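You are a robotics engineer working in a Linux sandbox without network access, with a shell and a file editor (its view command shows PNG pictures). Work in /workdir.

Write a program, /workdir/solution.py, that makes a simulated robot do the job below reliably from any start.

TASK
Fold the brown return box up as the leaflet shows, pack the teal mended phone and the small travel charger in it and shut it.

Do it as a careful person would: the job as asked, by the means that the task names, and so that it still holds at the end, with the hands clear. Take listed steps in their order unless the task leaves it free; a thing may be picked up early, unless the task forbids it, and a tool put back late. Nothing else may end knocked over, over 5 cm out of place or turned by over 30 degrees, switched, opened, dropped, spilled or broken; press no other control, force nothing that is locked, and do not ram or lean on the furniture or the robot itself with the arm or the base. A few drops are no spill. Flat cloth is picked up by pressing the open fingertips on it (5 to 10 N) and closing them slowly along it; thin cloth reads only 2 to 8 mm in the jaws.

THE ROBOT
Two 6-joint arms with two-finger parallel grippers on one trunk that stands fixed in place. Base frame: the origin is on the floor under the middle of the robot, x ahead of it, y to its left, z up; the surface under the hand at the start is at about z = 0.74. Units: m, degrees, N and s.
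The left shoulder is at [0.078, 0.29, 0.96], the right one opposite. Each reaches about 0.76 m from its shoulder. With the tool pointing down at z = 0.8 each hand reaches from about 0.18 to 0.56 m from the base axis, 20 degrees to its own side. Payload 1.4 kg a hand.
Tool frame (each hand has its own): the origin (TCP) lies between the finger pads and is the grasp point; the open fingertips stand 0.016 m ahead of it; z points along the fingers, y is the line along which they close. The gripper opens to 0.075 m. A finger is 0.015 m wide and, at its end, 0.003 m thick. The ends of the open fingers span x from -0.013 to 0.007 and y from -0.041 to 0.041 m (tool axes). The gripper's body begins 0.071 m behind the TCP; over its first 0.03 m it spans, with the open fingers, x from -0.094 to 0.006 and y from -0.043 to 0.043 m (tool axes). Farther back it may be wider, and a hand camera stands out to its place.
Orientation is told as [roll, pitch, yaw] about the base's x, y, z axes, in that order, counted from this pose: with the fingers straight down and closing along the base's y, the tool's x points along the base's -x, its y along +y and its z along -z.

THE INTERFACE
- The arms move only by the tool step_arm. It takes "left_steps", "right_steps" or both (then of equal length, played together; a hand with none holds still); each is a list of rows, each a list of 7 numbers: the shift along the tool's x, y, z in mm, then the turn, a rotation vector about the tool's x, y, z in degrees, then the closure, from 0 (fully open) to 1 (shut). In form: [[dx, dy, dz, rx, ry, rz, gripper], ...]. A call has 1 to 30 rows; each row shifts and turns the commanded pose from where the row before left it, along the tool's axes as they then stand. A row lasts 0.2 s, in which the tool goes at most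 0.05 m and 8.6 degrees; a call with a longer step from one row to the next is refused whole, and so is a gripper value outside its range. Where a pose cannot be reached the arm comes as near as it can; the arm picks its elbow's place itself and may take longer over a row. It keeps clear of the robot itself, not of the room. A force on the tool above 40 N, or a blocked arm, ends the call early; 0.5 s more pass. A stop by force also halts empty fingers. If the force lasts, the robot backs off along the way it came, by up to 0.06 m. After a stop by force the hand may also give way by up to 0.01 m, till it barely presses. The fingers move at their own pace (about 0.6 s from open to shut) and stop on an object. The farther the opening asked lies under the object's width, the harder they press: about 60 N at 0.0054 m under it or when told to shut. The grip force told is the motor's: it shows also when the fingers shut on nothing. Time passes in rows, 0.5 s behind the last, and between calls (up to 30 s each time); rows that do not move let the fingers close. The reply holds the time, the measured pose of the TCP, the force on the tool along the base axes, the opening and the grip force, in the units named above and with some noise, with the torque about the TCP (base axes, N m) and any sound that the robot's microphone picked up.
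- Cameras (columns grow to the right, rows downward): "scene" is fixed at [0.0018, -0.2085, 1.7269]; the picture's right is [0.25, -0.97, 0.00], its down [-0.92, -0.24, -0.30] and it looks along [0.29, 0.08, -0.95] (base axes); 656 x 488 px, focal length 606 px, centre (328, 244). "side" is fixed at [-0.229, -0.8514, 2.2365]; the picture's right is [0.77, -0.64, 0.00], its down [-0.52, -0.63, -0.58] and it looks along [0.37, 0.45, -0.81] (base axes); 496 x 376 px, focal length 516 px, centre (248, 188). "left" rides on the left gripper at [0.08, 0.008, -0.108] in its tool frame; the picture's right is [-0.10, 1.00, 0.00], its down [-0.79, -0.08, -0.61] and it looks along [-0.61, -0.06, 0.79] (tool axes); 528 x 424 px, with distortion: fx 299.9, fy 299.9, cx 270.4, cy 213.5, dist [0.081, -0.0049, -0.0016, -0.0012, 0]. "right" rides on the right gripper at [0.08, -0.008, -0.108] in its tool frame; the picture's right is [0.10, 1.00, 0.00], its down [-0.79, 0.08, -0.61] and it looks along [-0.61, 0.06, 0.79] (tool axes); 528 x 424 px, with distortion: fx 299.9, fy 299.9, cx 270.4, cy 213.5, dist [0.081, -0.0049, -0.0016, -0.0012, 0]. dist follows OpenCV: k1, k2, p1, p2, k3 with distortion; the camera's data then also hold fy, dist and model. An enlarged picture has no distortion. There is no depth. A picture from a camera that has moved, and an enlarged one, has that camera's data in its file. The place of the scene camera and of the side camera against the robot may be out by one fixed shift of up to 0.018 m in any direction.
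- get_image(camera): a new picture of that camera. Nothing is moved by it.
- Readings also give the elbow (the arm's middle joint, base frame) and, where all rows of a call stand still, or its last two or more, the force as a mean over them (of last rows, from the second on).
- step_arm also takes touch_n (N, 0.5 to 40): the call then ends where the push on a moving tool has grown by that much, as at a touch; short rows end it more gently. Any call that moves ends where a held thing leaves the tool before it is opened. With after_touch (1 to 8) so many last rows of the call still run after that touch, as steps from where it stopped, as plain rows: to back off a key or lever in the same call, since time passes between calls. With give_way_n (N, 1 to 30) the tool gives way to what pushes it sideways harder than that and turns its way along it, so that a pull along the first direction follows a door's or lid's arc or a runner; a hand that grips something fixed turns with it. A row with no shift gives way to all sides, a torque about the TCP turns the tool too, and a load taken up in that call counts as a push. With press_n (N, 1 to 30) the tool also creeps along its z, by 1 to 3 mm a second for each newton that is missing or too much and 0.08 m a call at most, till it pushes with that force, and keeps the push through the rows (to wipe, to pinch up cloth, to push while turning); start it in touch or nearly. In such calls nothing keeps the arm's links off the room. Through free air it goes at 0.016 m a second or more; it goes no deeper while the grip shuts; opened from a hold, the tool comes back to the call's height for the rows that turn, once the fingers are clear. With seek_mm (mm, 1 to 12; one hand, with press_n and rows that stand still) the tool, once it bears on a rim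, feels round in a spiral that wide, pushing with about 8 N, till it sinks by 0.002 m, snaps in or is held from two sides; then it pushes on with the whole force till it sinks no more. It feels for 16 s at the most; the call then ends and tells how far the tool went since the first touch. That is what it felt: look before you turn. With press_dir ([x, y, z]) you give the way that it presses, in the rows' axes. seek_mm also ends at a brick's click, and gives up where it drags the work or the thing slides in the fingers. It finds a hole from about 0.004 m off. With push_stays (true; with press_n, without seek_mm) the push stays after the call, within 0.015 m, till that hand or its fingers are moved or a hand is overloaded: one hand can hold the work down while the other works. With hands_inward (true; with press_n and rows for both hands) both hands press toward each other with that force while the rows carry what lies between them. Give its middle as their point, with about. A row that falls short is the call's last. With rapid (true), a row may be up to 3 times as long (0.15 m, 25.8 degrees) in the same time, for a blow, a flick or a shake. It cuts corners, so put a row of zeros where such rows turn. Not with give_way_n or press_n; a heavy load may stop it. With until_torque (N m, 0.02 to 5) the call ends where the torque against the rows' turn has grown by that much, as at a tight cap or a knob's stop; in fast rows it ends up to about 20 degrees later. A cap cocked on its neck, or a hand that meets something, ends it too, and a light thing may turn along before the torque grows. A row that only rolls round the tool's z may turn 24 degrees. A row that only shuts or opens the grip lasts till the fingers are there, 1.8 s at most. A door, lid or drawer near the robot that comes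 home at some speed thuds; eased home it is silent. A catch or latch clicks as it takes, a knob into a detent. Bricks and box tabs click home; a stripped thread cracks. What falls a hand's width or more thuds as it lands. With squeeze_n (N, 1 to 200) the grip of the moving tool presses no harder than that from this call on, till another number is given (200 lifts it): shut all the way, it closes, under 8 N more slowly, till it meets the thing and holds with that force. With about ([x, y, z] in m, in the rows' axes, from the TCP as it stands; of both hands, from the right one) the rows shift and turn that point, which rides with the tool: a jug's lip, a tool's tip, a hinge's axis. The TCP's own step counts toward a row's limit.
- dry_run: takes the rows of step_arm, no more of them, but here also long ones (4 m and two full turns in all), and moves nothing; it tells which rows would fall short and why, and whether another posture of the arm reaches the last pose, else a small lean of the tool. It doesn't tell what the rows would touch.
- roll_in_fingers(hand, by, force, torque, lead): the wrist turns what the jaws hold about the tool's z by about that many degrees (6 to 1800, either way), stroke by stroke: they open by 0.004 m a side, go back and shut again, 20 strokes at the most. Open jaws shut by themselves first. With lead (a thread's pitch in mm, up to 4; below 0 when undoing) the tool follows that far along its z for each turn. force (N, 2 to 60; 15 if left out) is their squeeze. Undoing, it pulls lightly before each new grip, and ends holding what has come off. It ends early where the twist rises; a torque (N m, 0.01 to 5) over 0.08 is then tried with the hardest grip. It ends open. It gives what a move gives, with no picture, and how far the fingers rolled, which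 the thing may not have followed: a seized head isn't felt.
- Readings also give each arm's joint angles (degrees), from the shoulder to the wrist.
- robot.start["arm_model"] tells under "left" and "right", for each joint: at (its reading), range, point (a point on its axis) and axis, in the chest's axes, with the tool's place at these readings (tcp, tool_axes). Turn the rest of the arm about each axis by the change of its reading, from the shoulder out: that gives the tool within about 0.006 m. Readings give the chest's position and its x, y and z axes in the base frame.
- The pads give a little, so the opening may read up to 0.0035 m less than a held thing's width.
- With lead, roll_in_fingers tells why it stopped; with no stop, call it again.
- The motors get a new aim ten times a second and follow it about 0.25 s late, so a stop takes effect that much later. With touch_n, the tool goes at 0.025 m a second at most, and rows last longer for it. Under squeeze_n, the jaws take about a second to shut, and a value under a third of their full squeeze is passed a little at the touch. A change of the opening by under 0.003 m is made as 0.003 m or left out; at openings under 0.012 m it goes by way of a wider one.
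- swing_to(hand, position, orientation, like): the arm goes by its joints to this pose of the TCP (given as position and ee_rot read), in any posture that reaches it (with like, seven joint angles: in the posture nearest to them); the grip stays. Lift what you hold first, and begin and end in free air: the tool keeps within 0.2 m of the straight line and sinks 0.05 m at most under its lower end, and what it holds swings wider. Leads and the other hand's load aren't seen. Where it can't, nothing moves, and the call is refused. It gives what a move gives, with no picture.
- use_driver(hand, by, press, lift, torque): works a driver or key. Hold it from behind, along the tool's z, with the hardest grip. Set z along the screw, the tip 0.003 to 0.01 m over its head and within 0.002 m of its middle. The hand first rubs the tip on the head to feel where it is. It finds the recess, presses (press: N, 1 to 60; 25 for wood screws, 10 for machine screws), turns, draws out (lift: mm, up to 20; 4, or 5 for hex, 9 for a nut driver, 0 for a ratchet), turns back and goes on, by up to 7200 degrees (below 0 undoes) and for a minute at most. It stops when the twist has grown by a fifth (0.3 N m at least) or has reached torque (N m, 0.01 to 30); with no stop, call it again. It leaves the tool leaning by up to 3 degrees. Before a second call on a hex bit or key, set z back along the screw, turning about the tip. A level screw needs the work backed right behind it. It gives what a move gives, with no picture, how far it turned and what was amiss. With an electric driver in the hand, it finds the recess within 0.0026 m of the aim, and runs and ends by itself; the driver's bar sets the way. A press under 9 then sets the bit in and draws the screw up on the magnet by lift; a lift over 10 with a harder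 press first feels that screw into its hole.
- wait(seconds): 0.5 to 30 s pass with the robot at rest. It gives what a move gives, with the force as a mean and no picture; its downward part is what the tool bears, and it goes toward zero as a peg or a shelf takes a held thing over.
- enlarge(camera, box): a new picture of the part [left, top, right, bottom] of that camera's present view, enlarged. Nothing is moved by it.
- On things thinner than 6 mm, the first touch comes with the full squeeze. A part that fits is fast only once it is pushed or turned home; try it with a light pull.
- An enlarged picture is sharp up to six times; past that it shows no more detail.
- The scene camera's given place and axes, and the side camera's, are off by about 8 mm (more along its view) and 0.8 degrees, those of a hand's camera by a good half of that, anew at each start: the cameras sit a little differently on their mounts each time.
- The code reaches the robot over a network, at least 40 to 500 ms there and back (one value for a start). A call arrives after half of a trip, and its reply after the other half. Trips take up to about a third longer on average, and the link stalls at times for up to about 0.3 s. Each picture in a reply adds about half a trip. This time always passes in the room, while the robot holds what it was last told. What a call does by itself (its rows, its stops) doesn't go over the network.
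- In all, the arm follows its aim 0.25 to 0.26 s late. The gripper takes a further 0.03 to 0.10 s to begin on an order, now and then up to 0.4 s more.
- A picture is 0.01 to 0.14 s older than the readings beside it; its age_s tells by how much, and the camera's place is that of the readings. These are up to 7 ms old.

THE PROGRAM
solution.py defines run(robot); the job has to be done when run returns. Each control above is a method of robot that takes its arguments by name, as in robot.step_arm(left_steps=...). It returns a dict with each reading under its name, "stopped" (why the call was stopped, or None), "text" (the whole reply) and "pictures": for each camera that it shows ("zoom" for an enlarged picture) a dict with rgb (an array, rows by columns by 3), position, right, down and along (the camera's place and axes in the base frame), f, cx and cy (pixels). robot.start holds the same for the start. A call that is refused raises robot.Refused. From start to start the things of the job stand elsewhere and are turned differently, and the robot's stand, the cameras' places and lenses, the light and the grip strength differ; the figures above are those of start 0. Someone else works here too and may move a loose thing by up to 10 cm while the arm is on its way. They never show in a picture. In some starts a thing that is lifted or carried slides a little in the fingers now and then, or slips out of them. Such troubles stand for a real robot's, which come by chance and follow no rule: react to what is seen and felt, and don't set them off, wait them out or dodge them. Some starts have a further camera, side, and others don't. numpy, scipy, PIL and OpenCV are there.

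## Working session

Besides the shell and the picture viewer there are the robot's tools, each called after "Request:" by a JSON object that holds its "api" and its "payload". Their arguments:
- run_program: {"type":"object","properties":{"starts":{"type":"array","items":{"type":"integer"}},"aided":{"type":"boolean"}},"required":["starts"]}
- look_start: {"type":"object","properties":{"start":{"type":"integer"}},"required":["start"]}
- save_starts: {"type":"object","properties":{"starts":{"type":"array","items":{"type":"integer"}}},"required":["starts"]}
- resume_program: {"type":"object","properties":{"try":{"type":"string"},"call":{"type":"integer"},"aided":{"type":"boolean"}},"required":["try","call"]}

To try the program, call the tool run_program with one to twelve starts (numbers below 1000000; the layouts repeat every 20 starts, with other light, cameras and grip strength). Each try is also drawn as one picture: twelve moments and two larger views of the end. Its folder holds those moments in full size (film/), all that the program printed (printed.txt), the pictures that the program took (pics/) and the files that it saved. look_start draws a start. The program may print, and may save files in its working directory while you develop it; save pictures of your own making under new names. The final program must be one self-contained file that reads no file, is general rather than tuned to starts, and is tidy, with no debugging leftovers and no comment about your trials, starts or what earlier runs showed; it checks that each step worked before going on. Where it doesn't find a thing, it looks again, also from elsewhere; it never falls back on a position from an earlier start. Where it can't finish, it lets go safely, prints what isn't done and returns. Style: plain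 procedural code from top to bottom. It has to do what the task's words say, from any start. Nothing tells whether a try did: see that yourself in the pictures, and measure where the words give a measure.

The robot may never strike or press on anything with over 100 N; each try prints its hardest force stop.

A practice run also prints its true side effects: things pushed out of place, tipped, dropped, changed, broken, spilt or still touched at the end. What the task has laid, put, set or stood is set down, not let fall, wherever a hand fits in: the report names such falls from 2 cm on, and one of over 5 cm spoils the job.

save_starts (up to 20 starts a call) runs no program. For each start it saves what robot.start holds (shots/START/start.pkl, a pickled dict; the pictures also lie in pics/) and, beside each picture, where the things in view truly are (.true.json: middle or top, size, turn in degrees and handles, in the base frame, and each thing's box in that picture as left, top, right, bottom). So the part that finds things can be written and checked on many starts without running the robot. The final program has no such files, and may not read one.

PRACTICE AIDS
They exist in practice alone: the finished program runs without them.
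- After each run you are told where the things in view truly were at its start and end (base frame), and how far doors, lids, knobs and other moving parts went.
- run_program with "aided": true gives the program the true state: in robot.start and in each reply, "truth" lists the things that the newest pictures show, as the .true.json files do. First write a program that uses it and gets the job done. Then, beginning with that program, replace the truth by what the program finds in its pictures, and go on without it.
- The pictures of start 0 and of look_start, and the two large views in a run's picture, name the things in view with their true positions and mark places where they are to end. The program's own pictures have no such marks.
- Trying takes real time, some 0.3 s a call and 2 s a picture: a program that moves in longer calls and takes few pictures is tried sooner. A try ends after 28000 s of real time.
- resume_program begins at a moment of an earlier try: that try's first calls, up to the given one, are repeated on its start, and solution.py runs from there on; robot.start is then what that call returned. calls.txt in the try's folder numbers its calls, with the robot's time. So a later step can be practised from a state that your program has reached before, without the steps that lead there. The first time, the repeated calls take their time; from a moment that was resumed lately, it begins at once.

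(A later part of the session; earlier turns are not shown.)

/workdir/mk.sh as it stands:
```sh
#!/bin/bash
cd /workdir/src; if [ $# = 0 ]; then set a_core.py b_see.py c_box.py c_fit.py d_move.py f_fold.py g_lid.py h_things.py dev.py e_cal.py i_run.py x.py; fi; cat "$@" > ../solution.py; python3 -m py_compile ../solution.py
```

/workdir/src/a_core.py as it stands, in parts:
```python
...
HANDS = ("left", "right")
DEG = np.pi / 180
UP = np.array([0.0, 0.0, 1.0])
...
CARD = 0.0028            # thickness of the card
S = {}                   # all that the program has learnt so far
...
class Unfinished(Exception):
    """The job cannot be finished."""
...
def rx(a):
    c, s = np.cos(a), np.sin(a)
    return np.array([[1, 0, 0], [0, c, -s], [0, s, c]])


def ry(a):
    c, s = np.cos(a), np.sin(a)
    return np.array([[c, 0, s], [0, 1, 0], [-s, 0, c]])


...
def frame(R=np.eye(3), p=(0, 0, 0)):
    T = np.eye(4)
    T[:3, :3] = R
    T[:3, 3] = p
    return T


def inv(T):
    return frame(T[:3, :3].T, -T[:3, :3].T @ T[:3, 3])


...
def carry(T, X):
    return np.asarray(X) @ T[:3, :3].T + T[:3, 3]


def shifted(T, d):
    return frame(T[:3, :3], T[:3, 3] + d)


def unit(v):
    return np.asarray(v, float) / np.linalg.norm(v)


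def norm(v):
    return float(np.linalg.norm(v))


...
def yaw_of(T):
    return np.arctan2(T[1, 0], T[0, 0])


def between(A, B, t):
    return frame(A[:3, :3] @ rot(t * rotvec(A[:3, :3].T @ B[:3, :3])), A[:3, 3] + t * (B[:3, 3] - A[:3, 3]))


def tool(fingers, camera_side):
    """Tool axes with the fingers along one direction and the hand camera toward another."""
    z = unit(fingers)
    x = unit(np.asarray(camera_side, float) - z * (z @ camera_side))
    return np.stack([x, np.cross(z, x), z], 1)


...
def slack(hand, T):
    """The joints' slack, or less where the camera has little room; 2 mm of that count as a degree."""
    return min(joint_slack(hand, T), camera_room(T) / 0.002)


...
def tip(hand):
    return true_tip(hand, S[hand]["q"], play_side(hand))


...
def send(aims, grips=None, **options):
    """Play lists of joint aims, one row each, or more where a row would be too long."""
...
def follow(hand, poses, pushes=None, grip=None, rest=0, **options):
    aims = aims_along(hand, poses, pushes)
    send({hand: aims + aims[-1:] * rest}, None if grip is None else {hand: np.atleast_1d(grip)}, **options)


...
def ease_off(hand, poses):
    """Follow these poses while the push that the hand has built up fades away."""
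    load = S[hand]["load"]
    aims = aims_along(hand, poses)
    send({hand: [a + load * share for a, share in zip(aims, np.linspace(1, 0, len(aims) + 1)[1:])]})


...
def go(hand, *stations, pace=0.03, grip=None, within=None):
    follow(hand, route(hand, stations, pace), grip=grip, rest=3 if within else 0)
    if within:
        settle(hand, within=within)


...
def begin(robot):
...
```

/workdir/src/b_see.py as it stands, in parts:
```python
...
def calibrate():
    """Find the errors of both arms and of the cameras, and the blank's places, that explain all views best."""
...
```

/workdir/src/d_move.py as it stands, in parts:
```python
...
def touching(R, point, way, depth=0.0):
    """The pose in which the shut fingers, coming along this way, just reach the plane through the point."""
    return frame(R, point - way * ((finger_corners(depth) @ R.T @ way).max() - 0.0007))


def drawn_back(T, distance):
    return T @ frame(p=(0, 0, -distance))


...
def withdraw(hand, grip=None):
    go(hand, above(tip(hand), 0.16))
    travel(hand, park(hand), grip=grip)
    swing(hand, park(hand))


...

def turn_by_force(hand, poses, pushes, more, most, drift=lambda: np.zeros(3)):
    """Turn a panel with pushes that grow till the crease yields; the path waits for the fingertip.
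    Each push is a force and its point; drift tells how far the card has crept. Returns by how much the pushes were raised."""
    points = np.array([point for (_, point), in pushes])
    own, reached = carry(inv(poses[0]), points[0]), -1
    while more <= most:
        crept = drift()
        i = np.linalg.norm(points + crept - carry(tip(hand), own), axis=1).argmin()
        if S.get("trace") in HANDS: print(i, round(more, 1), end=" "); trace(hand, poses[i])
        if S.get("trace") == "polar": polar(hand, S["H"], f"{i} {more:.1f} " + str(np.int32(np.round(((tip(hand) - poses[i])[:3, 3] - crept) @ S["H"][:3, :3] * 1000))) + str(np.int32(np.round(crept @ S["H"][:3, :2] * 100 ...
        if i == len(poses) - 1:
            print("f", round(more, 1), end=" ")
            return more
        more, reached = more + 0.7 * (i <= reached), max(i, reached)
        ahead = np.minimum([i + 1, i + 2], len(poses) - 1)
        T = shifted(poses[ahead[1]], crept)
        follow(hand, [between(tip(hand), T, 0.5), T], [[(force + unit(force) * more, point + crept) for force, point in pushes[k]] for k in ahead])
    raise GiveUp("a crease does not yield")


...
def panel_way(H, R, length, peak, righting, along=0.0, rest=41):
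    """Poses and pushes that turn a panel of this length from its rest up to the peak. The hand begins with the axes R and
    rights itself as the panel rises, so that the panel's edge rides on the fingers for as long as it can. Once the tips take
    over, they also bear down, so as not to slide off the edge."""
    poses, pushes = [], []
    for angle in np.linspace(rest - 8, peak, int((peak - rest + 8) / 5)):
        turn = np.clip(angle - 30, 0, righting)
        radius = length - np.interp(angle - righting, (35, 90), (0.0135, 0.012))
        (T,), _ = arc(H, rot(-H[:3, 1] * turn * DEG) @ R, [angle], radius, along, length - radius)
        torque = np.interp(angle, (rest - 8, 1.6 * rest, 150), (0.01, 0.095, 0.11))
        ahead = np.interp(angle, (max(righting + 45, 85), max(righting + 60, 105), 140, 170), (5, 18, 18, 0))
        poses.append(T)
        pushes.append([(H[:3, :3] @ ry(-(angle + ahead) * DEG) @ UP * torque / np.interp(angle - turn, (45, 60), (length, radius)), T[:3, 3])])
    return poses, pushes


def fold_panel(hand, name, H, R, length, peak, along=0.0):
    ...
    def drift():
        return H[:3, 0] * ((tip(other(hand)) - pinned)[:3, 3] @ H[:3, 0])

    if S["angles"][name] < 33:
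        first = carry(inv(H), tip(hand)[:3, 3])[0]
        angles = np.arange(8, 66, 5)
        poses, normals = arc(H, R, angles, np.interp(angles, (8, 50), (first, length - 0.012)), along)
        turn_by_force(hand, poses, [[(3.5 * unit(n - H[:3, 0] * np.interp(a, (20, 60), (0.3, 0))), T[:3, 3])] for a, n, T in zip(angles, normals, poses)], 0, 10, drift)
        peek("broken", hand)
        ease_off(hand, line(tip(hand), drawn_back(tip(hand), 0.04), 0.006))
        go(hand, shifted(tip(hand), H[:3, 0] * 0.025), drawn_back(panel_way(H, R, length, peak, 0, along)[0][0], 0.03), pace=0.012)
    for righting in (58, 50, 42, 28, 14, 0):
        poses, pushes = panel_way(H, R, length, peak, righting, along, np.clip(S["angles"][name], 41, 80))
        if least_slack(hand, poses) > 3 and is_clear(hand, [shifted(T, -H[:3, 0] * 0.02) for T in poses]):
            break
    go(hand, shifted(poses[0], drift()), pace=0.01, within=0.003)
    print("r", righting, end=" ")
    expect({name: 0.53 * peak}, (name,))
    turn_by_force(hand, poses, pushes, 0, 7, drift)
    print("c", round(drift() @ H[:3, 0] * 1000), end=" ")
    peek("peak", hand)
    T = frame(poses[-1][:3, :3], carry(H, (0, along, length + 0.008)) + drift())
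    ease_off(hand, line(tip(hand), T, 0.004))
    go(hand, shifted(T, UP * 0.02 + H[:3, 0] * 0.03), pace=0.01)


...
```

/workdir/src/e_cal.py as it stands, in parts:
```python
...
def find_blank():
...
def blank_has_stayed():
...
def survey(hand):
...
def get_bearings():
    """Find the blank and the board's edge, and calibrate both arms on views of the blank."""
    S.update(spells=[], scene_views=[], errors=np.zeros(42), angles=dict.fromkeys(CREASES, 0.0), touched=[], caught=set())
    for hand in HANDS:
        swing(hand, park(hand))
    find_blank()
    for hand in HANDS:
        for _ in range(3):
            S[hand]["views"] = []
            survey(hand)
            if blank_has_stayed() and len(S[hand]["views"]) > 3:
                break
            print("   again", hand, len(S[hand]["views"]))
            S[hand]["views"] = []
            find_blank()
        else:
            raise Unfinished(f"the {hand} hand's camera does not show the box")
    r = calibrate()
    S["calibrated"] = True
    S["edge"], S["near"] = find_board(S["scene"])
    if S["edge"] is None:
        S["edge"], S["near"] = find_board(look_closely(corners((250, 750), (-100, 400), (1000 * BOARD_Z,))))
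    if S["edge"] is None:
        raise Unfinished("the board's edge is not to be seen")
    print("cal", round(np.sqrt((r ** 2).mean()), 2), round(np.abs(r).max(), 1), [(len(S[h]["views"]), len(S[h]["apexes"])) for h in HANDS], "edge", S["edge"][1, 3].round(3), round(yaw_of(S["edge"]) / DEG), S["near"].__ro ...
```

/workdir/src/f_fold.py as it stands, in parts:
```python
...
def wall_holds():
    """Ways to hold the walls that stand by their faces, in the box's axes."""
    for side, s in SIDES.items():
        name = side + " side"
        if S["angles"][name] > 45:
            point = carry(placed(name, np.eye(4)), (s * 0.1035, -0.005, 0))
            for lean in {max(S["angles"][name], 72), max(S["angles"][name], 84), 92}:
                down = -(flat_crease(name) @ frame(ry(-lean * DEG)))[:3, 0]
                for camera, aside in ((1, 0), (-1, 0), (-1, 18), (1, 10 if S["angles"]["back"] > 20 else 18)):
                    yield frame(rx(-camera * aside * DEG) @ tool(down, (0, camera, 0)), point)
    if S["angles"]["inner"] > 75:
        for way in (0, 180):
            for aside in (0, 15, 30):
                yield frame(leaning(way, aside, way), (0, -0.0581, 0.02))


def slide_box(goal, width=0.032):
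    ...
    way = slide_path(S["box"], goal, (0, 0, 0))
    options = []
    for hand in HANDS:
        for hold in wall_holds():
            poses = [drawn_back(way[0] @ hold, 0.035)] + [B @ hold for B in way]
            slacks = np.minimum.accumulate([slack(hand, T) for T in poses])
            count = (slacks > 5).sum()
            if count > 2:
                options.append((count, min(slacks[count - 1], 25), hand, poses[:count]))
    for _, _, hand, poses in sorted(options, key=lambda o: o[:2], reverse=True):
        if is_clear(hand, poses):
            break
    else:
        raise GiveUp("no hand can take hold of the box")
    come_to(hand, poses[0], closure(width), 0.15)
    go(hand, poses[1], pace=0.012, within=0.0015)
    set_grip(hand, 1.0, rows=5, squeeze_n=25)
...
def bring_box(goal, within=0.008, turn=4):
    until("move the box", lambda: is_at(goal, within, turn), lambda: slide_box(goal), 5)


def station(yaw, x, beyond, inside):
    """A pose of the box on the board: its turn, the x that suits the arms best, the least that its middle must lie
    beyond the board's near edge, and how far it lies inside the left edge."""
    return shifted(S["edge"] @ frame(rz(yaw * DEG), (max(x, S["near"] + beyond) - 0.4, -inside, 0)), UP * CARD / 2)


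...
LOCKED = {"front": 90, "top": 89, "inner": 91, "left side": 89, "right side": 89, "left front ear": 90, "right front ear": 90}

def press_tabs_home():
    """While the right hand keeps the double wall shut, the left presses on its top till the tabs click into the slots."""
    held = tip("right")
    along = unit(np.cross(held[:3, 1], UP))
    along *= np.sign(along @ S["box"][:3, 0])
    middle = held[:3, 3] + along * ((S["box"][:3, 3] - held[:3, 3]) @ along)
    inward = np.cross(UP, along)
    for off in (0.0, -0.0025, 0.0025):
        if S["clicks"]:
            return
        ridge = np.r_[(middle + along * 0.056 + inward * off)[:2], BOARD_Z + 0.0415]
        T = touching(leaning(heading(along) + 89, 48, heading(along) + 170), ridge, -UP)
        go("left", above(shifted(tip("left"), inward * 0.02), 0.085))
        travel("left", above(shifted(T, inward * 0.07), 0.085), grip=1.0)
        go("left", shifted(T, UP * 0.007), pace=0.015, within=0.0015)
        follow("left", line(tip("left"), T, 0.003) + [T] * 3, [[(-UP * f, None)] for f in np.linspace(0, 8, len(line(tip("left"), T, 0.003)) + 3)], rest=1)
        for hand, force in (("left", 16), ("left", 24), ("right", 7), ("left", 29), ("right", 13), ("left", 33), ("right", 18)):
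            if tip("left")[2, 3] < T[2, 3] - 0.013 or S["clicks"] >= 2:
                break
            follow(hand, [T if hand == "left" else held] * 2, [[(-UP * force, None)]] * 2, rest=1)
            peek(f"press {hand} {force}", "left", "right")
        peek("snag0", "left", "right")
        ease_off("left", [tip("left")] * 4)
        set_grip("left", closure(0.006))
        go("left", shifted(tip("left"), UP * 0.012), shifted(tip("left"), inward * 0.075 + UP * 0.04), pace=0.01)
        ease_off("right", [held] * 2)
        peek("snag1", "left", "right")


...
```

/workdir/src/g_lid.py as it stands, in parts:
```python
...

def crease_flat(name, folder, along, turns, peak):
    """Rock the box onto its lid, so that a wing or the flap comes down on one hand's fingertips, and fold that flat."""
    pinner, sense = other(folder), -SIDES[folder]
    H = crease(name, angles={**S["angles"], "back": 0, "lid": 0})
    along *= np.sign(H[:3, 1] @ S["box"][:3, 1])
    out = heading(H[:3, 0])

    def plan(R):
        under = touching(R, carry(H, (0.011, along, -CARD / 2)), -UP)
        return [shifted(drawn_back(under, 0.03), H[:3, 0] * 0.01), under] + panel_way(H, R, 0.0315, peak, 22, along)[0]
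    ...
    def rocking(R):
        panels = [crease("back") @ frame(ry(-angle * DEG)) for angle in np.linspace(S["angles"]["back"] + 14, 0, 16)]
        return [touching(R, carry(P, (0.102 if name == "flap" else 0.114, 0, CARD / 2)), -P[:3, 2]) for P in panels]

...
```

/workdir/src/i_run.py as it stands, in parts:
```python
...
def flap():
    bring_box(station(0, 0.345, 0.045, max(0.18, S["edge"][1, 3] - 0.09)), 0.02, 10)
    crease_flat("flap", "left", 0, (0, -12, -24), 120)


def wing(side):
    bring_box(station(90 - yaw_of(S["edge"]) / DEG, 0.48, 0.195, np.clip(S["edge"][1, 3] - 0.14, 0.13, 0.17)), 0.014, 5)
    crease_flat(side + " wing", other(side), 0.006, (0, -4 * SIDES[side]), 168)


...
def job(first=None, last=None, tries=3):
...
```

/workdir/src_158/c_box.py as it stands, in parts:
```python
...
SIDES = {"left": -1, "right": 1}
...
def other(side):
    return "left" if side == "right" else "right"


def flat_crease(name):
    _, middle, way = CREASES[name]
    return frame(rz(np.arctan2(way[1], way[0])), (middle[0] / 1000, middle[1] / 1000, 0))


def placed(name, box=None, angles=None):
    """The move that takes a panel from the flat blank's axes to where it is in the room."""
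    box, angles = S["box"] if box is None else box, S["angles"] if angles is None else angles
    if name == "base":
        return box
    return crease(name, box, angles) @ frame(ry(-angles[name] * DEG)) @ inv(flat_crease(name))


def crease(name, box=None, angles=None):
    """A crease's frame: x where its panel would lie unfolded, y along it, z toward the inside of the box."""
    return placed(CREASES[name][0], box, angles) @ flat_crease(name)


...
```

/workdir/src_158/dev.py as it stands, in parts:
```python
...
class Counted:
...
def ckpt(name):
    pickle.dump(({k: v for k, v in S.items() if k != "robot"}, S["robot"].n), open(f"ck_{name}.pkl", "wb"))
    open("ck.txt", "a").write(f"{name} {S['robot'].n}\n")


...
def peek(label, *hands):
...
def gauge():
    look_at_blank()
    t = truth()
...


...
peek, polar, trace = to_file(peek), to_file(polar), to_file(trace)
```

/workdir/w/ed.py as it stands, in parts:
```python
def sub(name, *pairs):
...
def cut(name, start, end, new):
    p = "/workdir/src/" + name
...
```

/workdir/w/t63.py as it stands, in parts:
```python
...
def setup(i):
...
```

```bash
cd /workdir && cat > w/e172.py <<'E'
from ed import *
cut("e_cal.py", '''    for hand in HANDS:
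        for _ in range(3):
            S[hand]["views"] = []''', '''    r = calibrate()''', '''    for hand in HANDS * 3:
        if not S[hand]["views"]:
            survey(hand)
            if len(S[hand]["views"]) < 4 or not blank_has_stayed():
                print("   again", hand, len(S[hand]["views"]))
                S[hand]["views"] = []
                find_blank()
    if not all(S[hand]["views"] for hand in HANDS):
        raise Unfinished("a hand's camera does not show the box")
''')
sub("d_move.py",
('''        radius = length - np.interp(angle - righting, (35, 90), (0.0135, 0.012))''',
 '''        radius = length * np.interp(angle - righting, (35, 90), (0.56, 0.62))'''),
('''def turn_by_force(hand, poses, pushes, more, most, drift=lambda: np.zeros(3)):''', '''def turn_by_force(hand, poses, pushes, more, most, drift=lambda: np.zeros(3), hinge=None):'''),
('''    Each push is a force and its point; drift tells how far the card has crept. Returns by how much the pushes were raised."""''',
 '''    Each push is a force and its point; drift tells how far the card has crept. A fingertip that strays from the hinge
    bears toward it. Returns by how much the pushes were raised."""'''),
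('''        follow(hand, [between(tip(hand), T, 0.5), T], [[(force + unit(force) * more, point + crept) for force, point in pushes[k]] for k in ahead])
''', '''        bearing = np.zeros(3)
        if hinge is not None:
            planned, now = (carry(inv(hinge), point) * (1, 0, 1) for point in (points[i], carry(tip(hand), own) - crept))
            bearing = -hinge[:3, :3] @ unit(now) * np.clip(400 * (norm(now) - norm(planned) - 0.001), 0, 2.5)
        follow(hand, [between(tip(hand), T, 0.5), T],
               [[(force + unit(force) * more + bearing, point + crept) for force, point in pushes[k]] for k in ahead])
'''),
('''        go(hand, shifted(tip(hand), H[:3, 0] * 0.025), drawn_back(panel_way(H, R, length, peak, 0, along)[0][0], 0.03), pace=0.012)
''', '''        low = [touching(R, carry(H, (length + out, along, z)) + drift(), -UP) for out, z in ((0.03, 0.02), (0.012, 0.003), (-0.008, 0.002))]
        go(hand, shifted(tip(hand), H[:3, 0] * 0.02), *low[:2], pace=0.012)
        go(hand, low[2], pace=0.006)
'''),
('''    turn_by_force(hand, poses, pushes, 0, 7, drift)''', '''    turn_by_force(hand, poses, pushes, 0, 7, drift, H)'''))
sub("f_fold.py",
('''            point = carry(placed(name, np.eye(4)), (s * 0.1035, -0.005, 0))
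            for lean in {max(S["angles"][name], 72), max(S["angles"][name], 84), 92}:
                down = -(flat_crease(name) @ frame(ry(-lean * DEG)))[:3, 0]
                for camera, aside in ((1, 0), (-1, 0), (-1, 18), (1, 10 if S["angles"]["back"] > 20 else 18)):
                    yield frame(rx(-camera * aside * DEG) @ tool(down, (0, camera, 0)), point)
''', '''            rearward = 10 if S["angles"]["back"] > 20 else 18
            for lean in {max(S["angles"][name], 72), max(S["angles"][name], 84), 92}:
                down = -(flat_crease(name) @ frame(ry(-lean * DEG)))[:3, 0]
                for camera, aside, along in ((1, 0, -0.005), (-1, 0, -0.005), (-1, 18, -0.005), (1, rearward, -0.005), (1, rearward, 0.018)):
                    yield frame(rx(-camera * aside * DEG) @ tool(down, (0, camera, 0)), carry(placed(name, np.eye(4)), (s * 0.1035, along, 0)))
'''),
('''                options.append((count, min(slacks[count - 1], 25), hand, poses[:count]))''',
 '''                options.append((count, min(slacks[count - 1], 25) - 12 * (hold[1, 3] > 0), hand, poses[:count]))'''),
('''        for hand, force in (("left", 16), ("left", 24), ("right", 7), ("left", 29), ("right", 13), ("left", 33), ("right", 18)):
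            if tip("left")[2, 3] < T[2, 3] - 0.013 or S["clicks"] >= 2:
                break
            follow(hand, [T if hand == "left" else held] * 2, [[(-UP * force, None)]] * 2, rest=1)
            peek(f"press {hand} {force}", "left", "right")
        peek("snag0", "left", "right")
        ease_off("left", [tip("left")] * 4)
''', '''        stages, loads = [{hand: S[hand]["aim"] for hand in HANDS}], {hand: S[hand]["load"] for hand in HANDS}
        for hand, force in (("left", 16), ("left", 24), ("right", 7), ("left", 29), ("right", 13), ("left", 33), ("right", 18)):
            if tip("left")[2, 3] < T[2, 3] - 0.013 or S["clicks"] >= 2:
                break
            follow(hand, [T if hand == "left" else held] * 2, [[(-UP * force, None)]] * 2, rest=1)
            stages.append({hand: S[hand]["aim"] for hand in HANDS})
            peek(f"press {hand} {force}", "left", "right")
        peek("snag0", "left", "right")
        send({hand: [stage[hand] for stage in stages[::-1]] for hand in HANDS})
        for hand in HANDS:
            S[hand]["load"] = loads[hand]
        ease_off("left", [tip("left")] * 2)
'''),
('''        ease_off("right", [held] * 2)
        peek("snag1"''', '''        peek("snag1"'''),
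('''    press_tabs_home()
    S["angles"].update(LOCKED)
    if S["clicks"]:
        S["caught"], S["touched"] = set(LOCKED), []
    withdraw("left")''', '''    try:
        press_tabs_home()
    finally:
        S["angles"].update(LOCKED)
        if S["clicks"]:
            S["caught"], S["touched"] = set(LOCKED), []
    withdraw("left")'''))
sub("g_lid.py",
('''def crease_flat(name, folder, along, turns, peak):
    """Rock the box onto its lid, so that a wing or the flap comes down on one hand's fingertips, and fold that flat."""''',
 '''def crease_flat(name, folder, pin_at, along, turns, peak):
    """Rock the box onto its lid, so that a wing or the flap comes down on one hand's fingertips, and fold that flat.
    The other hand pins the lid at a distance from the back crease."""'''),
('''(0.102 if name == "flap" else 0.114, 0, CARD / 2)''', '''(pin_at, 0, CARD / 2)'''))
sub("i_run.py",
('''crease_flat("flap", "left", 0, (0, -12, -24), 120)''', '''crease_flat("flap", "left", 0.102, 0, (0, -12, -24), 120)'''),
('''    bring_box(station(90 - yaw_of(S["edge"]) / DEG, 0.48, 0.195, np.clip(S["edge"][1, 3] - 0.14, 0.13, 0.17)), 0.014, 5)
    crease_flat(side + " wing", other(side), 0.006, (0, -4 * SIDES[side]), 168)''',
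 '''    """The lid points toward the robot; where it juts over the board's near edge, the hands work nearer to the tray."""
    beyond = min(0.195, 0.56 - S["near"])
    bring_box(station(90 - yaw_of(S["edge"]) / DEG, 0.48, beyond, np.clip(S["edge"][1, 3] - 0.14, 0.13, 0.17)), 0.014, 5)
    nearer = np.clip(S["near"] + 0.185 - 0.4 - carry(inv(S["edge"]), S["box"][:3, 3])[0], 0, 0.018)
    crease_flat(side + " wing", other(side), 0.114 - nearer, 0.006 - nearer, (0, -4 * SIDES[side]), 168)'''))
E
cd w && python3 e172.py && cd .. && cat > src/x.py <<'E'


def run(robot):
    begin(Counted(robot))
    get_bearings()
    gauge()
    ckpt("cal")
    S["peeks"] = ["blocked", "broken"]
    S["mute"] = ["back ear", "inner"]
    S["tofile"] = True
    S["traces"] = {"first": "polar", "second": "polar"}
    job(last="second", tries=2)
E
./mk.sh && cat > w/t75.py <<'E'
from t63 import *
for i in (7, 19, 11):
    setup(i); S["near"] += 0.01
    S["angles"].update(LOCKED, back=38)
    for x in (0.54, 0.56, 0.575):
        S["box"] = station(90, x, 0, np.clip(S["edge"][1, 3] - 0.14, 0.13, 0.17))
        print(i, x, sorted(((round(min(slack(h, S["box"] @ hold), slack(h, drawn_back(S["box"] @ hold, 0.035)))), h, round(hold[1, 3], 3)) for h in HANDS for hold in wall_holds()), reverse=True)[:5])
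E
cd w && python3 t75.py; cat ../src/h_things.py
```

```text
7 0.54 [(36, 'left', np.float64(0.018)), (35, 'left', np.float64(0.018)), (31, 'left', np.float64(-0.005)), (30, 'left', np.float64(-0.005)), (19, 'left', np.float64(0.018))]
7 0.56 [(32, 'left', np.float64(0.018)), (30, 'left', np.float64(0.018)), (25, 'left', np.float64(-0.005)), (24, 'left', np.float64(-0.005)), (-8, 'right', np.float64(0.018))]
7 0.575 [(28, 'left', np.float64(0.018)), (26, 'left', np.float64(0.018)), (11, 'left', np.float64(-0.005)), (8, 'left', np.float64(-0.005)), (-8, 'right', np.float64(0.018))]
19 0.54 [(36, 'left', np.float64(0.018)), (36, 'left', np.float64(0.018)), (31, 'left', np.float64(-0.005)), (30, 'left', np.float64(-0.005)), (24, 'left', np.float64(0.018))]
19 0.56 [(32, 'left', np.float64(0.018)), (31, 'left', np.float64(0.018)), (26, 'left', np.float64(-0.005)), (24, 'left', np.float64(-0.005)), (4, 'left', np.float64(0.018))]
19 0.575 [(28, 'left', np.float64(0.018)), (27, 'left', np.float64(0.018)), (13, 'left', np.float64(-0.005)), (11, 'left', np.float64(-0.005)), (-8, 'right', np.float64(0.018))]
11 0.54 [(36, 'left', np.float64(0.018)), (35, 'left', np.float64(0.018)), (31, 'left', np.float64(-0.005)), (30, 'left', np.float64(-0.005)), (19, 'left', np.float64(0.018))]
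11 0.56 [(32, 'left', np.float64(0.018)), (30, 'left', np.float64(0.018)), (25, 'left', np.float64(-0.005)), (24, 'left', np.float64(-0.005)), (-8, 'right', np.float64(0.018))]
11 0.575 [(28, 'left', np.float64(0.018)), (26, 'left', np.float64(0.018)), (11, 'left', np.float64(-0.005)), (8, 'left', np.float64(-0.005)), (-8, 'right', np.float64(0.018))]


# ---------------------------------------------------------------- the phone and the charger

SIZES = {"phone": np.array([0.112, 0.046, 0.017]), "charger": np.array([0.045, 0.032, 0.023])}     # the charger without its prongs
BERTHS = {"phone": 0.0225, "charger": -0.024}       # where each lies in the box, toward the lid from its middle
BITES = {"phone": 0.004, "charger": 0.012}           # how high above their undersides the fingertips take them


def blobs(name, picture):
    """Patches on the table that look like the thing, as (misfit, pose on the board)."""
    rgb = np.log(cv2.GaussianBlur(picture["rgb"].astype(np.float32), (0, 0), 0.7) + 6)
    image = rgb[..., 1] - rgb[..., 0] if name == "phone" else rgb.min(2)
    image[picture["hidden"]] = np.nan
    size = SIZES[name]
    xs, ys = np.arange(0.1, 0.8, 0.001), np.arange(-0.55, 0.5, 0.001)
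    view = np.min([from_above(picture, image, xs, ys, BOARD_Z + share * size[2]) for share in ((0.3, 0.9) if name == "phone" else (0.8,))], 0)
    if not np.isfinite(view).any():
        return
    if name == "phone":
        levels, tidying = np.nanpercentile(view, 80) + np.array([0.035, 0.06, 0.1, 0.17, 0.3]), cv2.MORPH_CLOSE
    else:
        levels, tidying = np.arange(3.9, 5.5, 0.12), cv2.MORPH_OPEN
    for level in levels:
        mask = cv2.morphologyEx(np.uint8(view > level), tidying, np.ones((9, 9), np.uint8))
        for contour in cv2.findContours(mask, cv2.RETR_LIST, cv2.CHAIN_APPROX_SIMPLE)[0]:
            (column, row), sides, angle = cv2.minAreaRect(contour)
            off = np.abs(np.sort(sides)[::-1] - size[:2] * 1000 - 2)
            filled = cv2.contourArea(cv2.convexHull(contour) if name == "phone" else contour) / (sides[0] * sides[1] + 1)
            if off.max() < 16 and filled > 0.75 and cv2.contourArea(contour, True) < 0:
                yaw = (90 - angle if sides[0] > sides[1] else -angle) * DEG
                pose = frame(rz(yaw), (xs[0] + row / 1000, ys[0] + column / 1000, BOARD_Z))
                ring = sample(view, cv2.boxPoints(((column, row), (sides[0] + 18, sides[1] + 18), angle))[None])
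                core = sample(view, cv2.boxPoints(((column, row), (sides[0] - 14, sides[1] - 14), angle))[None])
                contrast = np.nanmin(core) - np.nanmax(ring) if name == "charger" and np.isfinite(ring).any() else 1
                yield off.sum() / 20 + 3 * (1 - filled) - min(contrast, 1), pose


def find_thing(name, picture):
    found = sorted(blobs(name, picture), key=lambda pair: pair[0])
    if name == "charger" and "phone" in S:
        found = [pair for pair in found if (np.abs(inv(S["phone"]) @ pair[1])[:2, 3] > SIZES["phone"][:2] / 2).any()]
    S["dbg"] = found
    if found and found[0][0] < 0.45:
        pose = found[0][1]
        return shifted(pose, UP * CARD * (np.abs(inv(S["box"]) @ pose)[:2, 3] < (0.08, 0.06)).all())


def locate(name):
    """Look for a thing with the scene camera, and from above with the right hand where that fails."""
    for x, y in ((0.42, -0.17), (0.38, 0.1)):
        pose = find_thing(name, look_closely(corners((-260, 260), (-240, 240), (0,)) + (x, y, BOARD_Z)))
        if pose is not None:
            return pose
    for x, y in ((0.32, -0.25), (0.48, -0.25), (0.46, -0.05), (0.32, 0.0)):
        travel("right", viewpoint("right", np.array([x, y, BOARD_Z]), leaning(180, 10, 180), 0.34), grip=0.0)
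        pose = find_thing(name, look("right"))
        if pose is not None:
            return pose
    raise GiveUp(f"the {name} is not to be seen")


def berth(name):
    return S["box"] @ frame(p=(0, BERTHS[name], CARD / 2))


def is_packed(name):
    """Whether the thing lies in the box, clear of where the lid's wings and flap come down."""
    if name not in S:
        return False
    u, v, _ = carry(inv(S["box"]) @ S[name], corners((-500, 500), (-500, 500), (0,)) * SIZES[name]).T
    return np.abs(u).max() < 0.072 and v.min() > -0.053 and v.max() < 0.06


def carrying_plans(name):
    """Ways to take a thing across its width and set it in its berth: over it, on it, before the box, over the berth, in it."""
    for tilt in (0, 12, -10, 24, 33):
        for ends in ((0, 0), (180, 0), (0, 180), (180, 180)):
            hold = frame(leaning(0, tilt, 0), (0, 0, BITES[name] + 0.005 * abs(np.sin(tilt * DEG))))
            take, put = (T @ frame(rz(end * DEG)) @ hold for T, end in zip((S[name], berth(name)), ends))
            before = shifted(put, S["box"][:3, 1] * (-0.075 - SIZES[name][1] / 2 - BERTHS[name]))
            yield [shifted(take, UP * 0.075), take, shifted(before, UP * 0.028), shifted(put, UP * 0.047), put]


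def free_spot(name):
    """The nearest place on the board that is well within the right hand's reach, off the box's way and away from the other thing."""
    others = [S[thing][:2, 3] for thing in SIZES if thing != name and thing in S]
    spots = itertools.product(np.linspace(max(0.3, S["near"] + 0.05), 0.45, 6), np.linspace(-0.14, max(-0.26, S["edge"][1, 3] - 0.52), 5))
    return min(map(np.array, spots), key=lambda p: norm(p - S[name][:2, 3]) + sum(9 * max(0, 0.12 - norm(p - q)) for q in others))


def shifting_plans(name):
    """Holds, askew if need be, on a thing that lies in the way or out of reach: over it, on it, and on a free spot."""
    shift = np.r_[free_spot(name) - S[name][:2, 3], 0]
    for twist, roll, tilt, end in itertools.product((0, 18, -18), (0, 11, -11), (0, 15, -12, 30, -22, 42), (0, 180)):
        height = max(BITES[name], 0.002 + 0.033 * abs(np.sin(roll * DEG))) + 0.005 * abs(np.sin(tilt * DEG))
        hold = S[name] @ frame(rz((end + twist) * DEG) @ rx(roll * DEG) @ leaning(0, tilt, 0), (0, 0, height))
        yield [shifted(hold, UP * 0.06), hold, shifted(hold, shift)]


def take(name, plans):
    """Close in on a thing, watching it through the hand camera, and grip it; returns the rest of the way."""
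    width = SIZES[name][1]
    for height in (0.06, 0.03) * 3:
        plan = best_of("right", plans(name), 8)
        over = shifted(plan[1], UP * height)
        if height > 0.05:
            come_to("right", over, 0.0, 0.1, 0.004)
        else:
            travel("right", over)
        last, picture = S[name], look("right")
        keep(f"{S['robot'].n}_{name}", picture)
        seen = find_thing(name, picture)
        if seen is None and height > 0.05:
            raise GiveUp(f"the {name} is gone")
        S[name] = last if seen is None else seen
        if norm((S[name] - last)[:3, 3]) > 0.006: print(name, height, (S[name] - last)[:3, 3] * 1000, round(S["dbg"][0][0], 2))
        if height < 0.05 and norm((S[name] - last)[:2, 3]) < 0.01:
            break
    plan = best_of("right", plans(name), 8)
    travel("right", shifted(plan[1], UP * 0.025), grip=closure(width + 0.02))
    go("right", plan[1], pace=0.01, within=0.002)
    set_grip("right", 1.0, rows=6, squeeze_n=35)
    if not 0.6 * width < S["right"]["width"] < width + (0.004 if plans is carrying_plans else 0.012):
        set_grip("right", 0.0, squeeze_n=200)
        raise GiveUp(f"the {name} is not in the fingers")
    return plan[2:]


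def set_down(T):
    follow("right", [shifted(T, UP * z) for z in (0.003, 0.001, 0, 0)], [[(-UP * f, None)] for f in (0, 1, 2, 2)], rest=2)
    peek("down", "right")
    set_grip("right", closure(S["right"]["width"] + 0.006), squeeze_n=200)
    go("right", drawn_back(tip("right"), 0.05), pace=0.01)
    withdraw("right")


def shift_thing(name):
    end, = take(name, shifting_plans)
    go("right", shifted(tip("right"), UP * 0.028), shifted(end, UP * 0.028), pace=0.015, within=0.003)
    go("right", shifted(end, UP * 0.005), pace=0.01)
    set_down(end)
    S[name] = locate(name)


def pack(name):
    S[name] = locate(name)
    for _ in range(3):
        if first_clear("right", carrying_plans(name), 8, 2) is None:
            shift_thing(name)
        else:
            break
    before, over, put = take(name, carrying_plans)
    taken = tip("right")
    try:
        if (np.abs(inv(S["box"]) @ S[name])[:2, 3] > (0.1, 0.08)).any():
            go("right", shifted(taken, UP * 0.03), pace=0.012)
            travel("right", before)
        go("right", above(tip("right"), over[2, 3] - BOARD_Z), pace=0.012, within=0.002)
        peek("held", "right")
        travel("right", over)
        settle("right", within=0.0015)
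        go("right", shifted(put, UP * 0.005), pace=0.01, within=0.0015)
    except GiveUp:
        come_to("right", shifted(taken, UP * 0.005), None, 0.07)
        set_down(taken)
        raise
    set_down(put)
```

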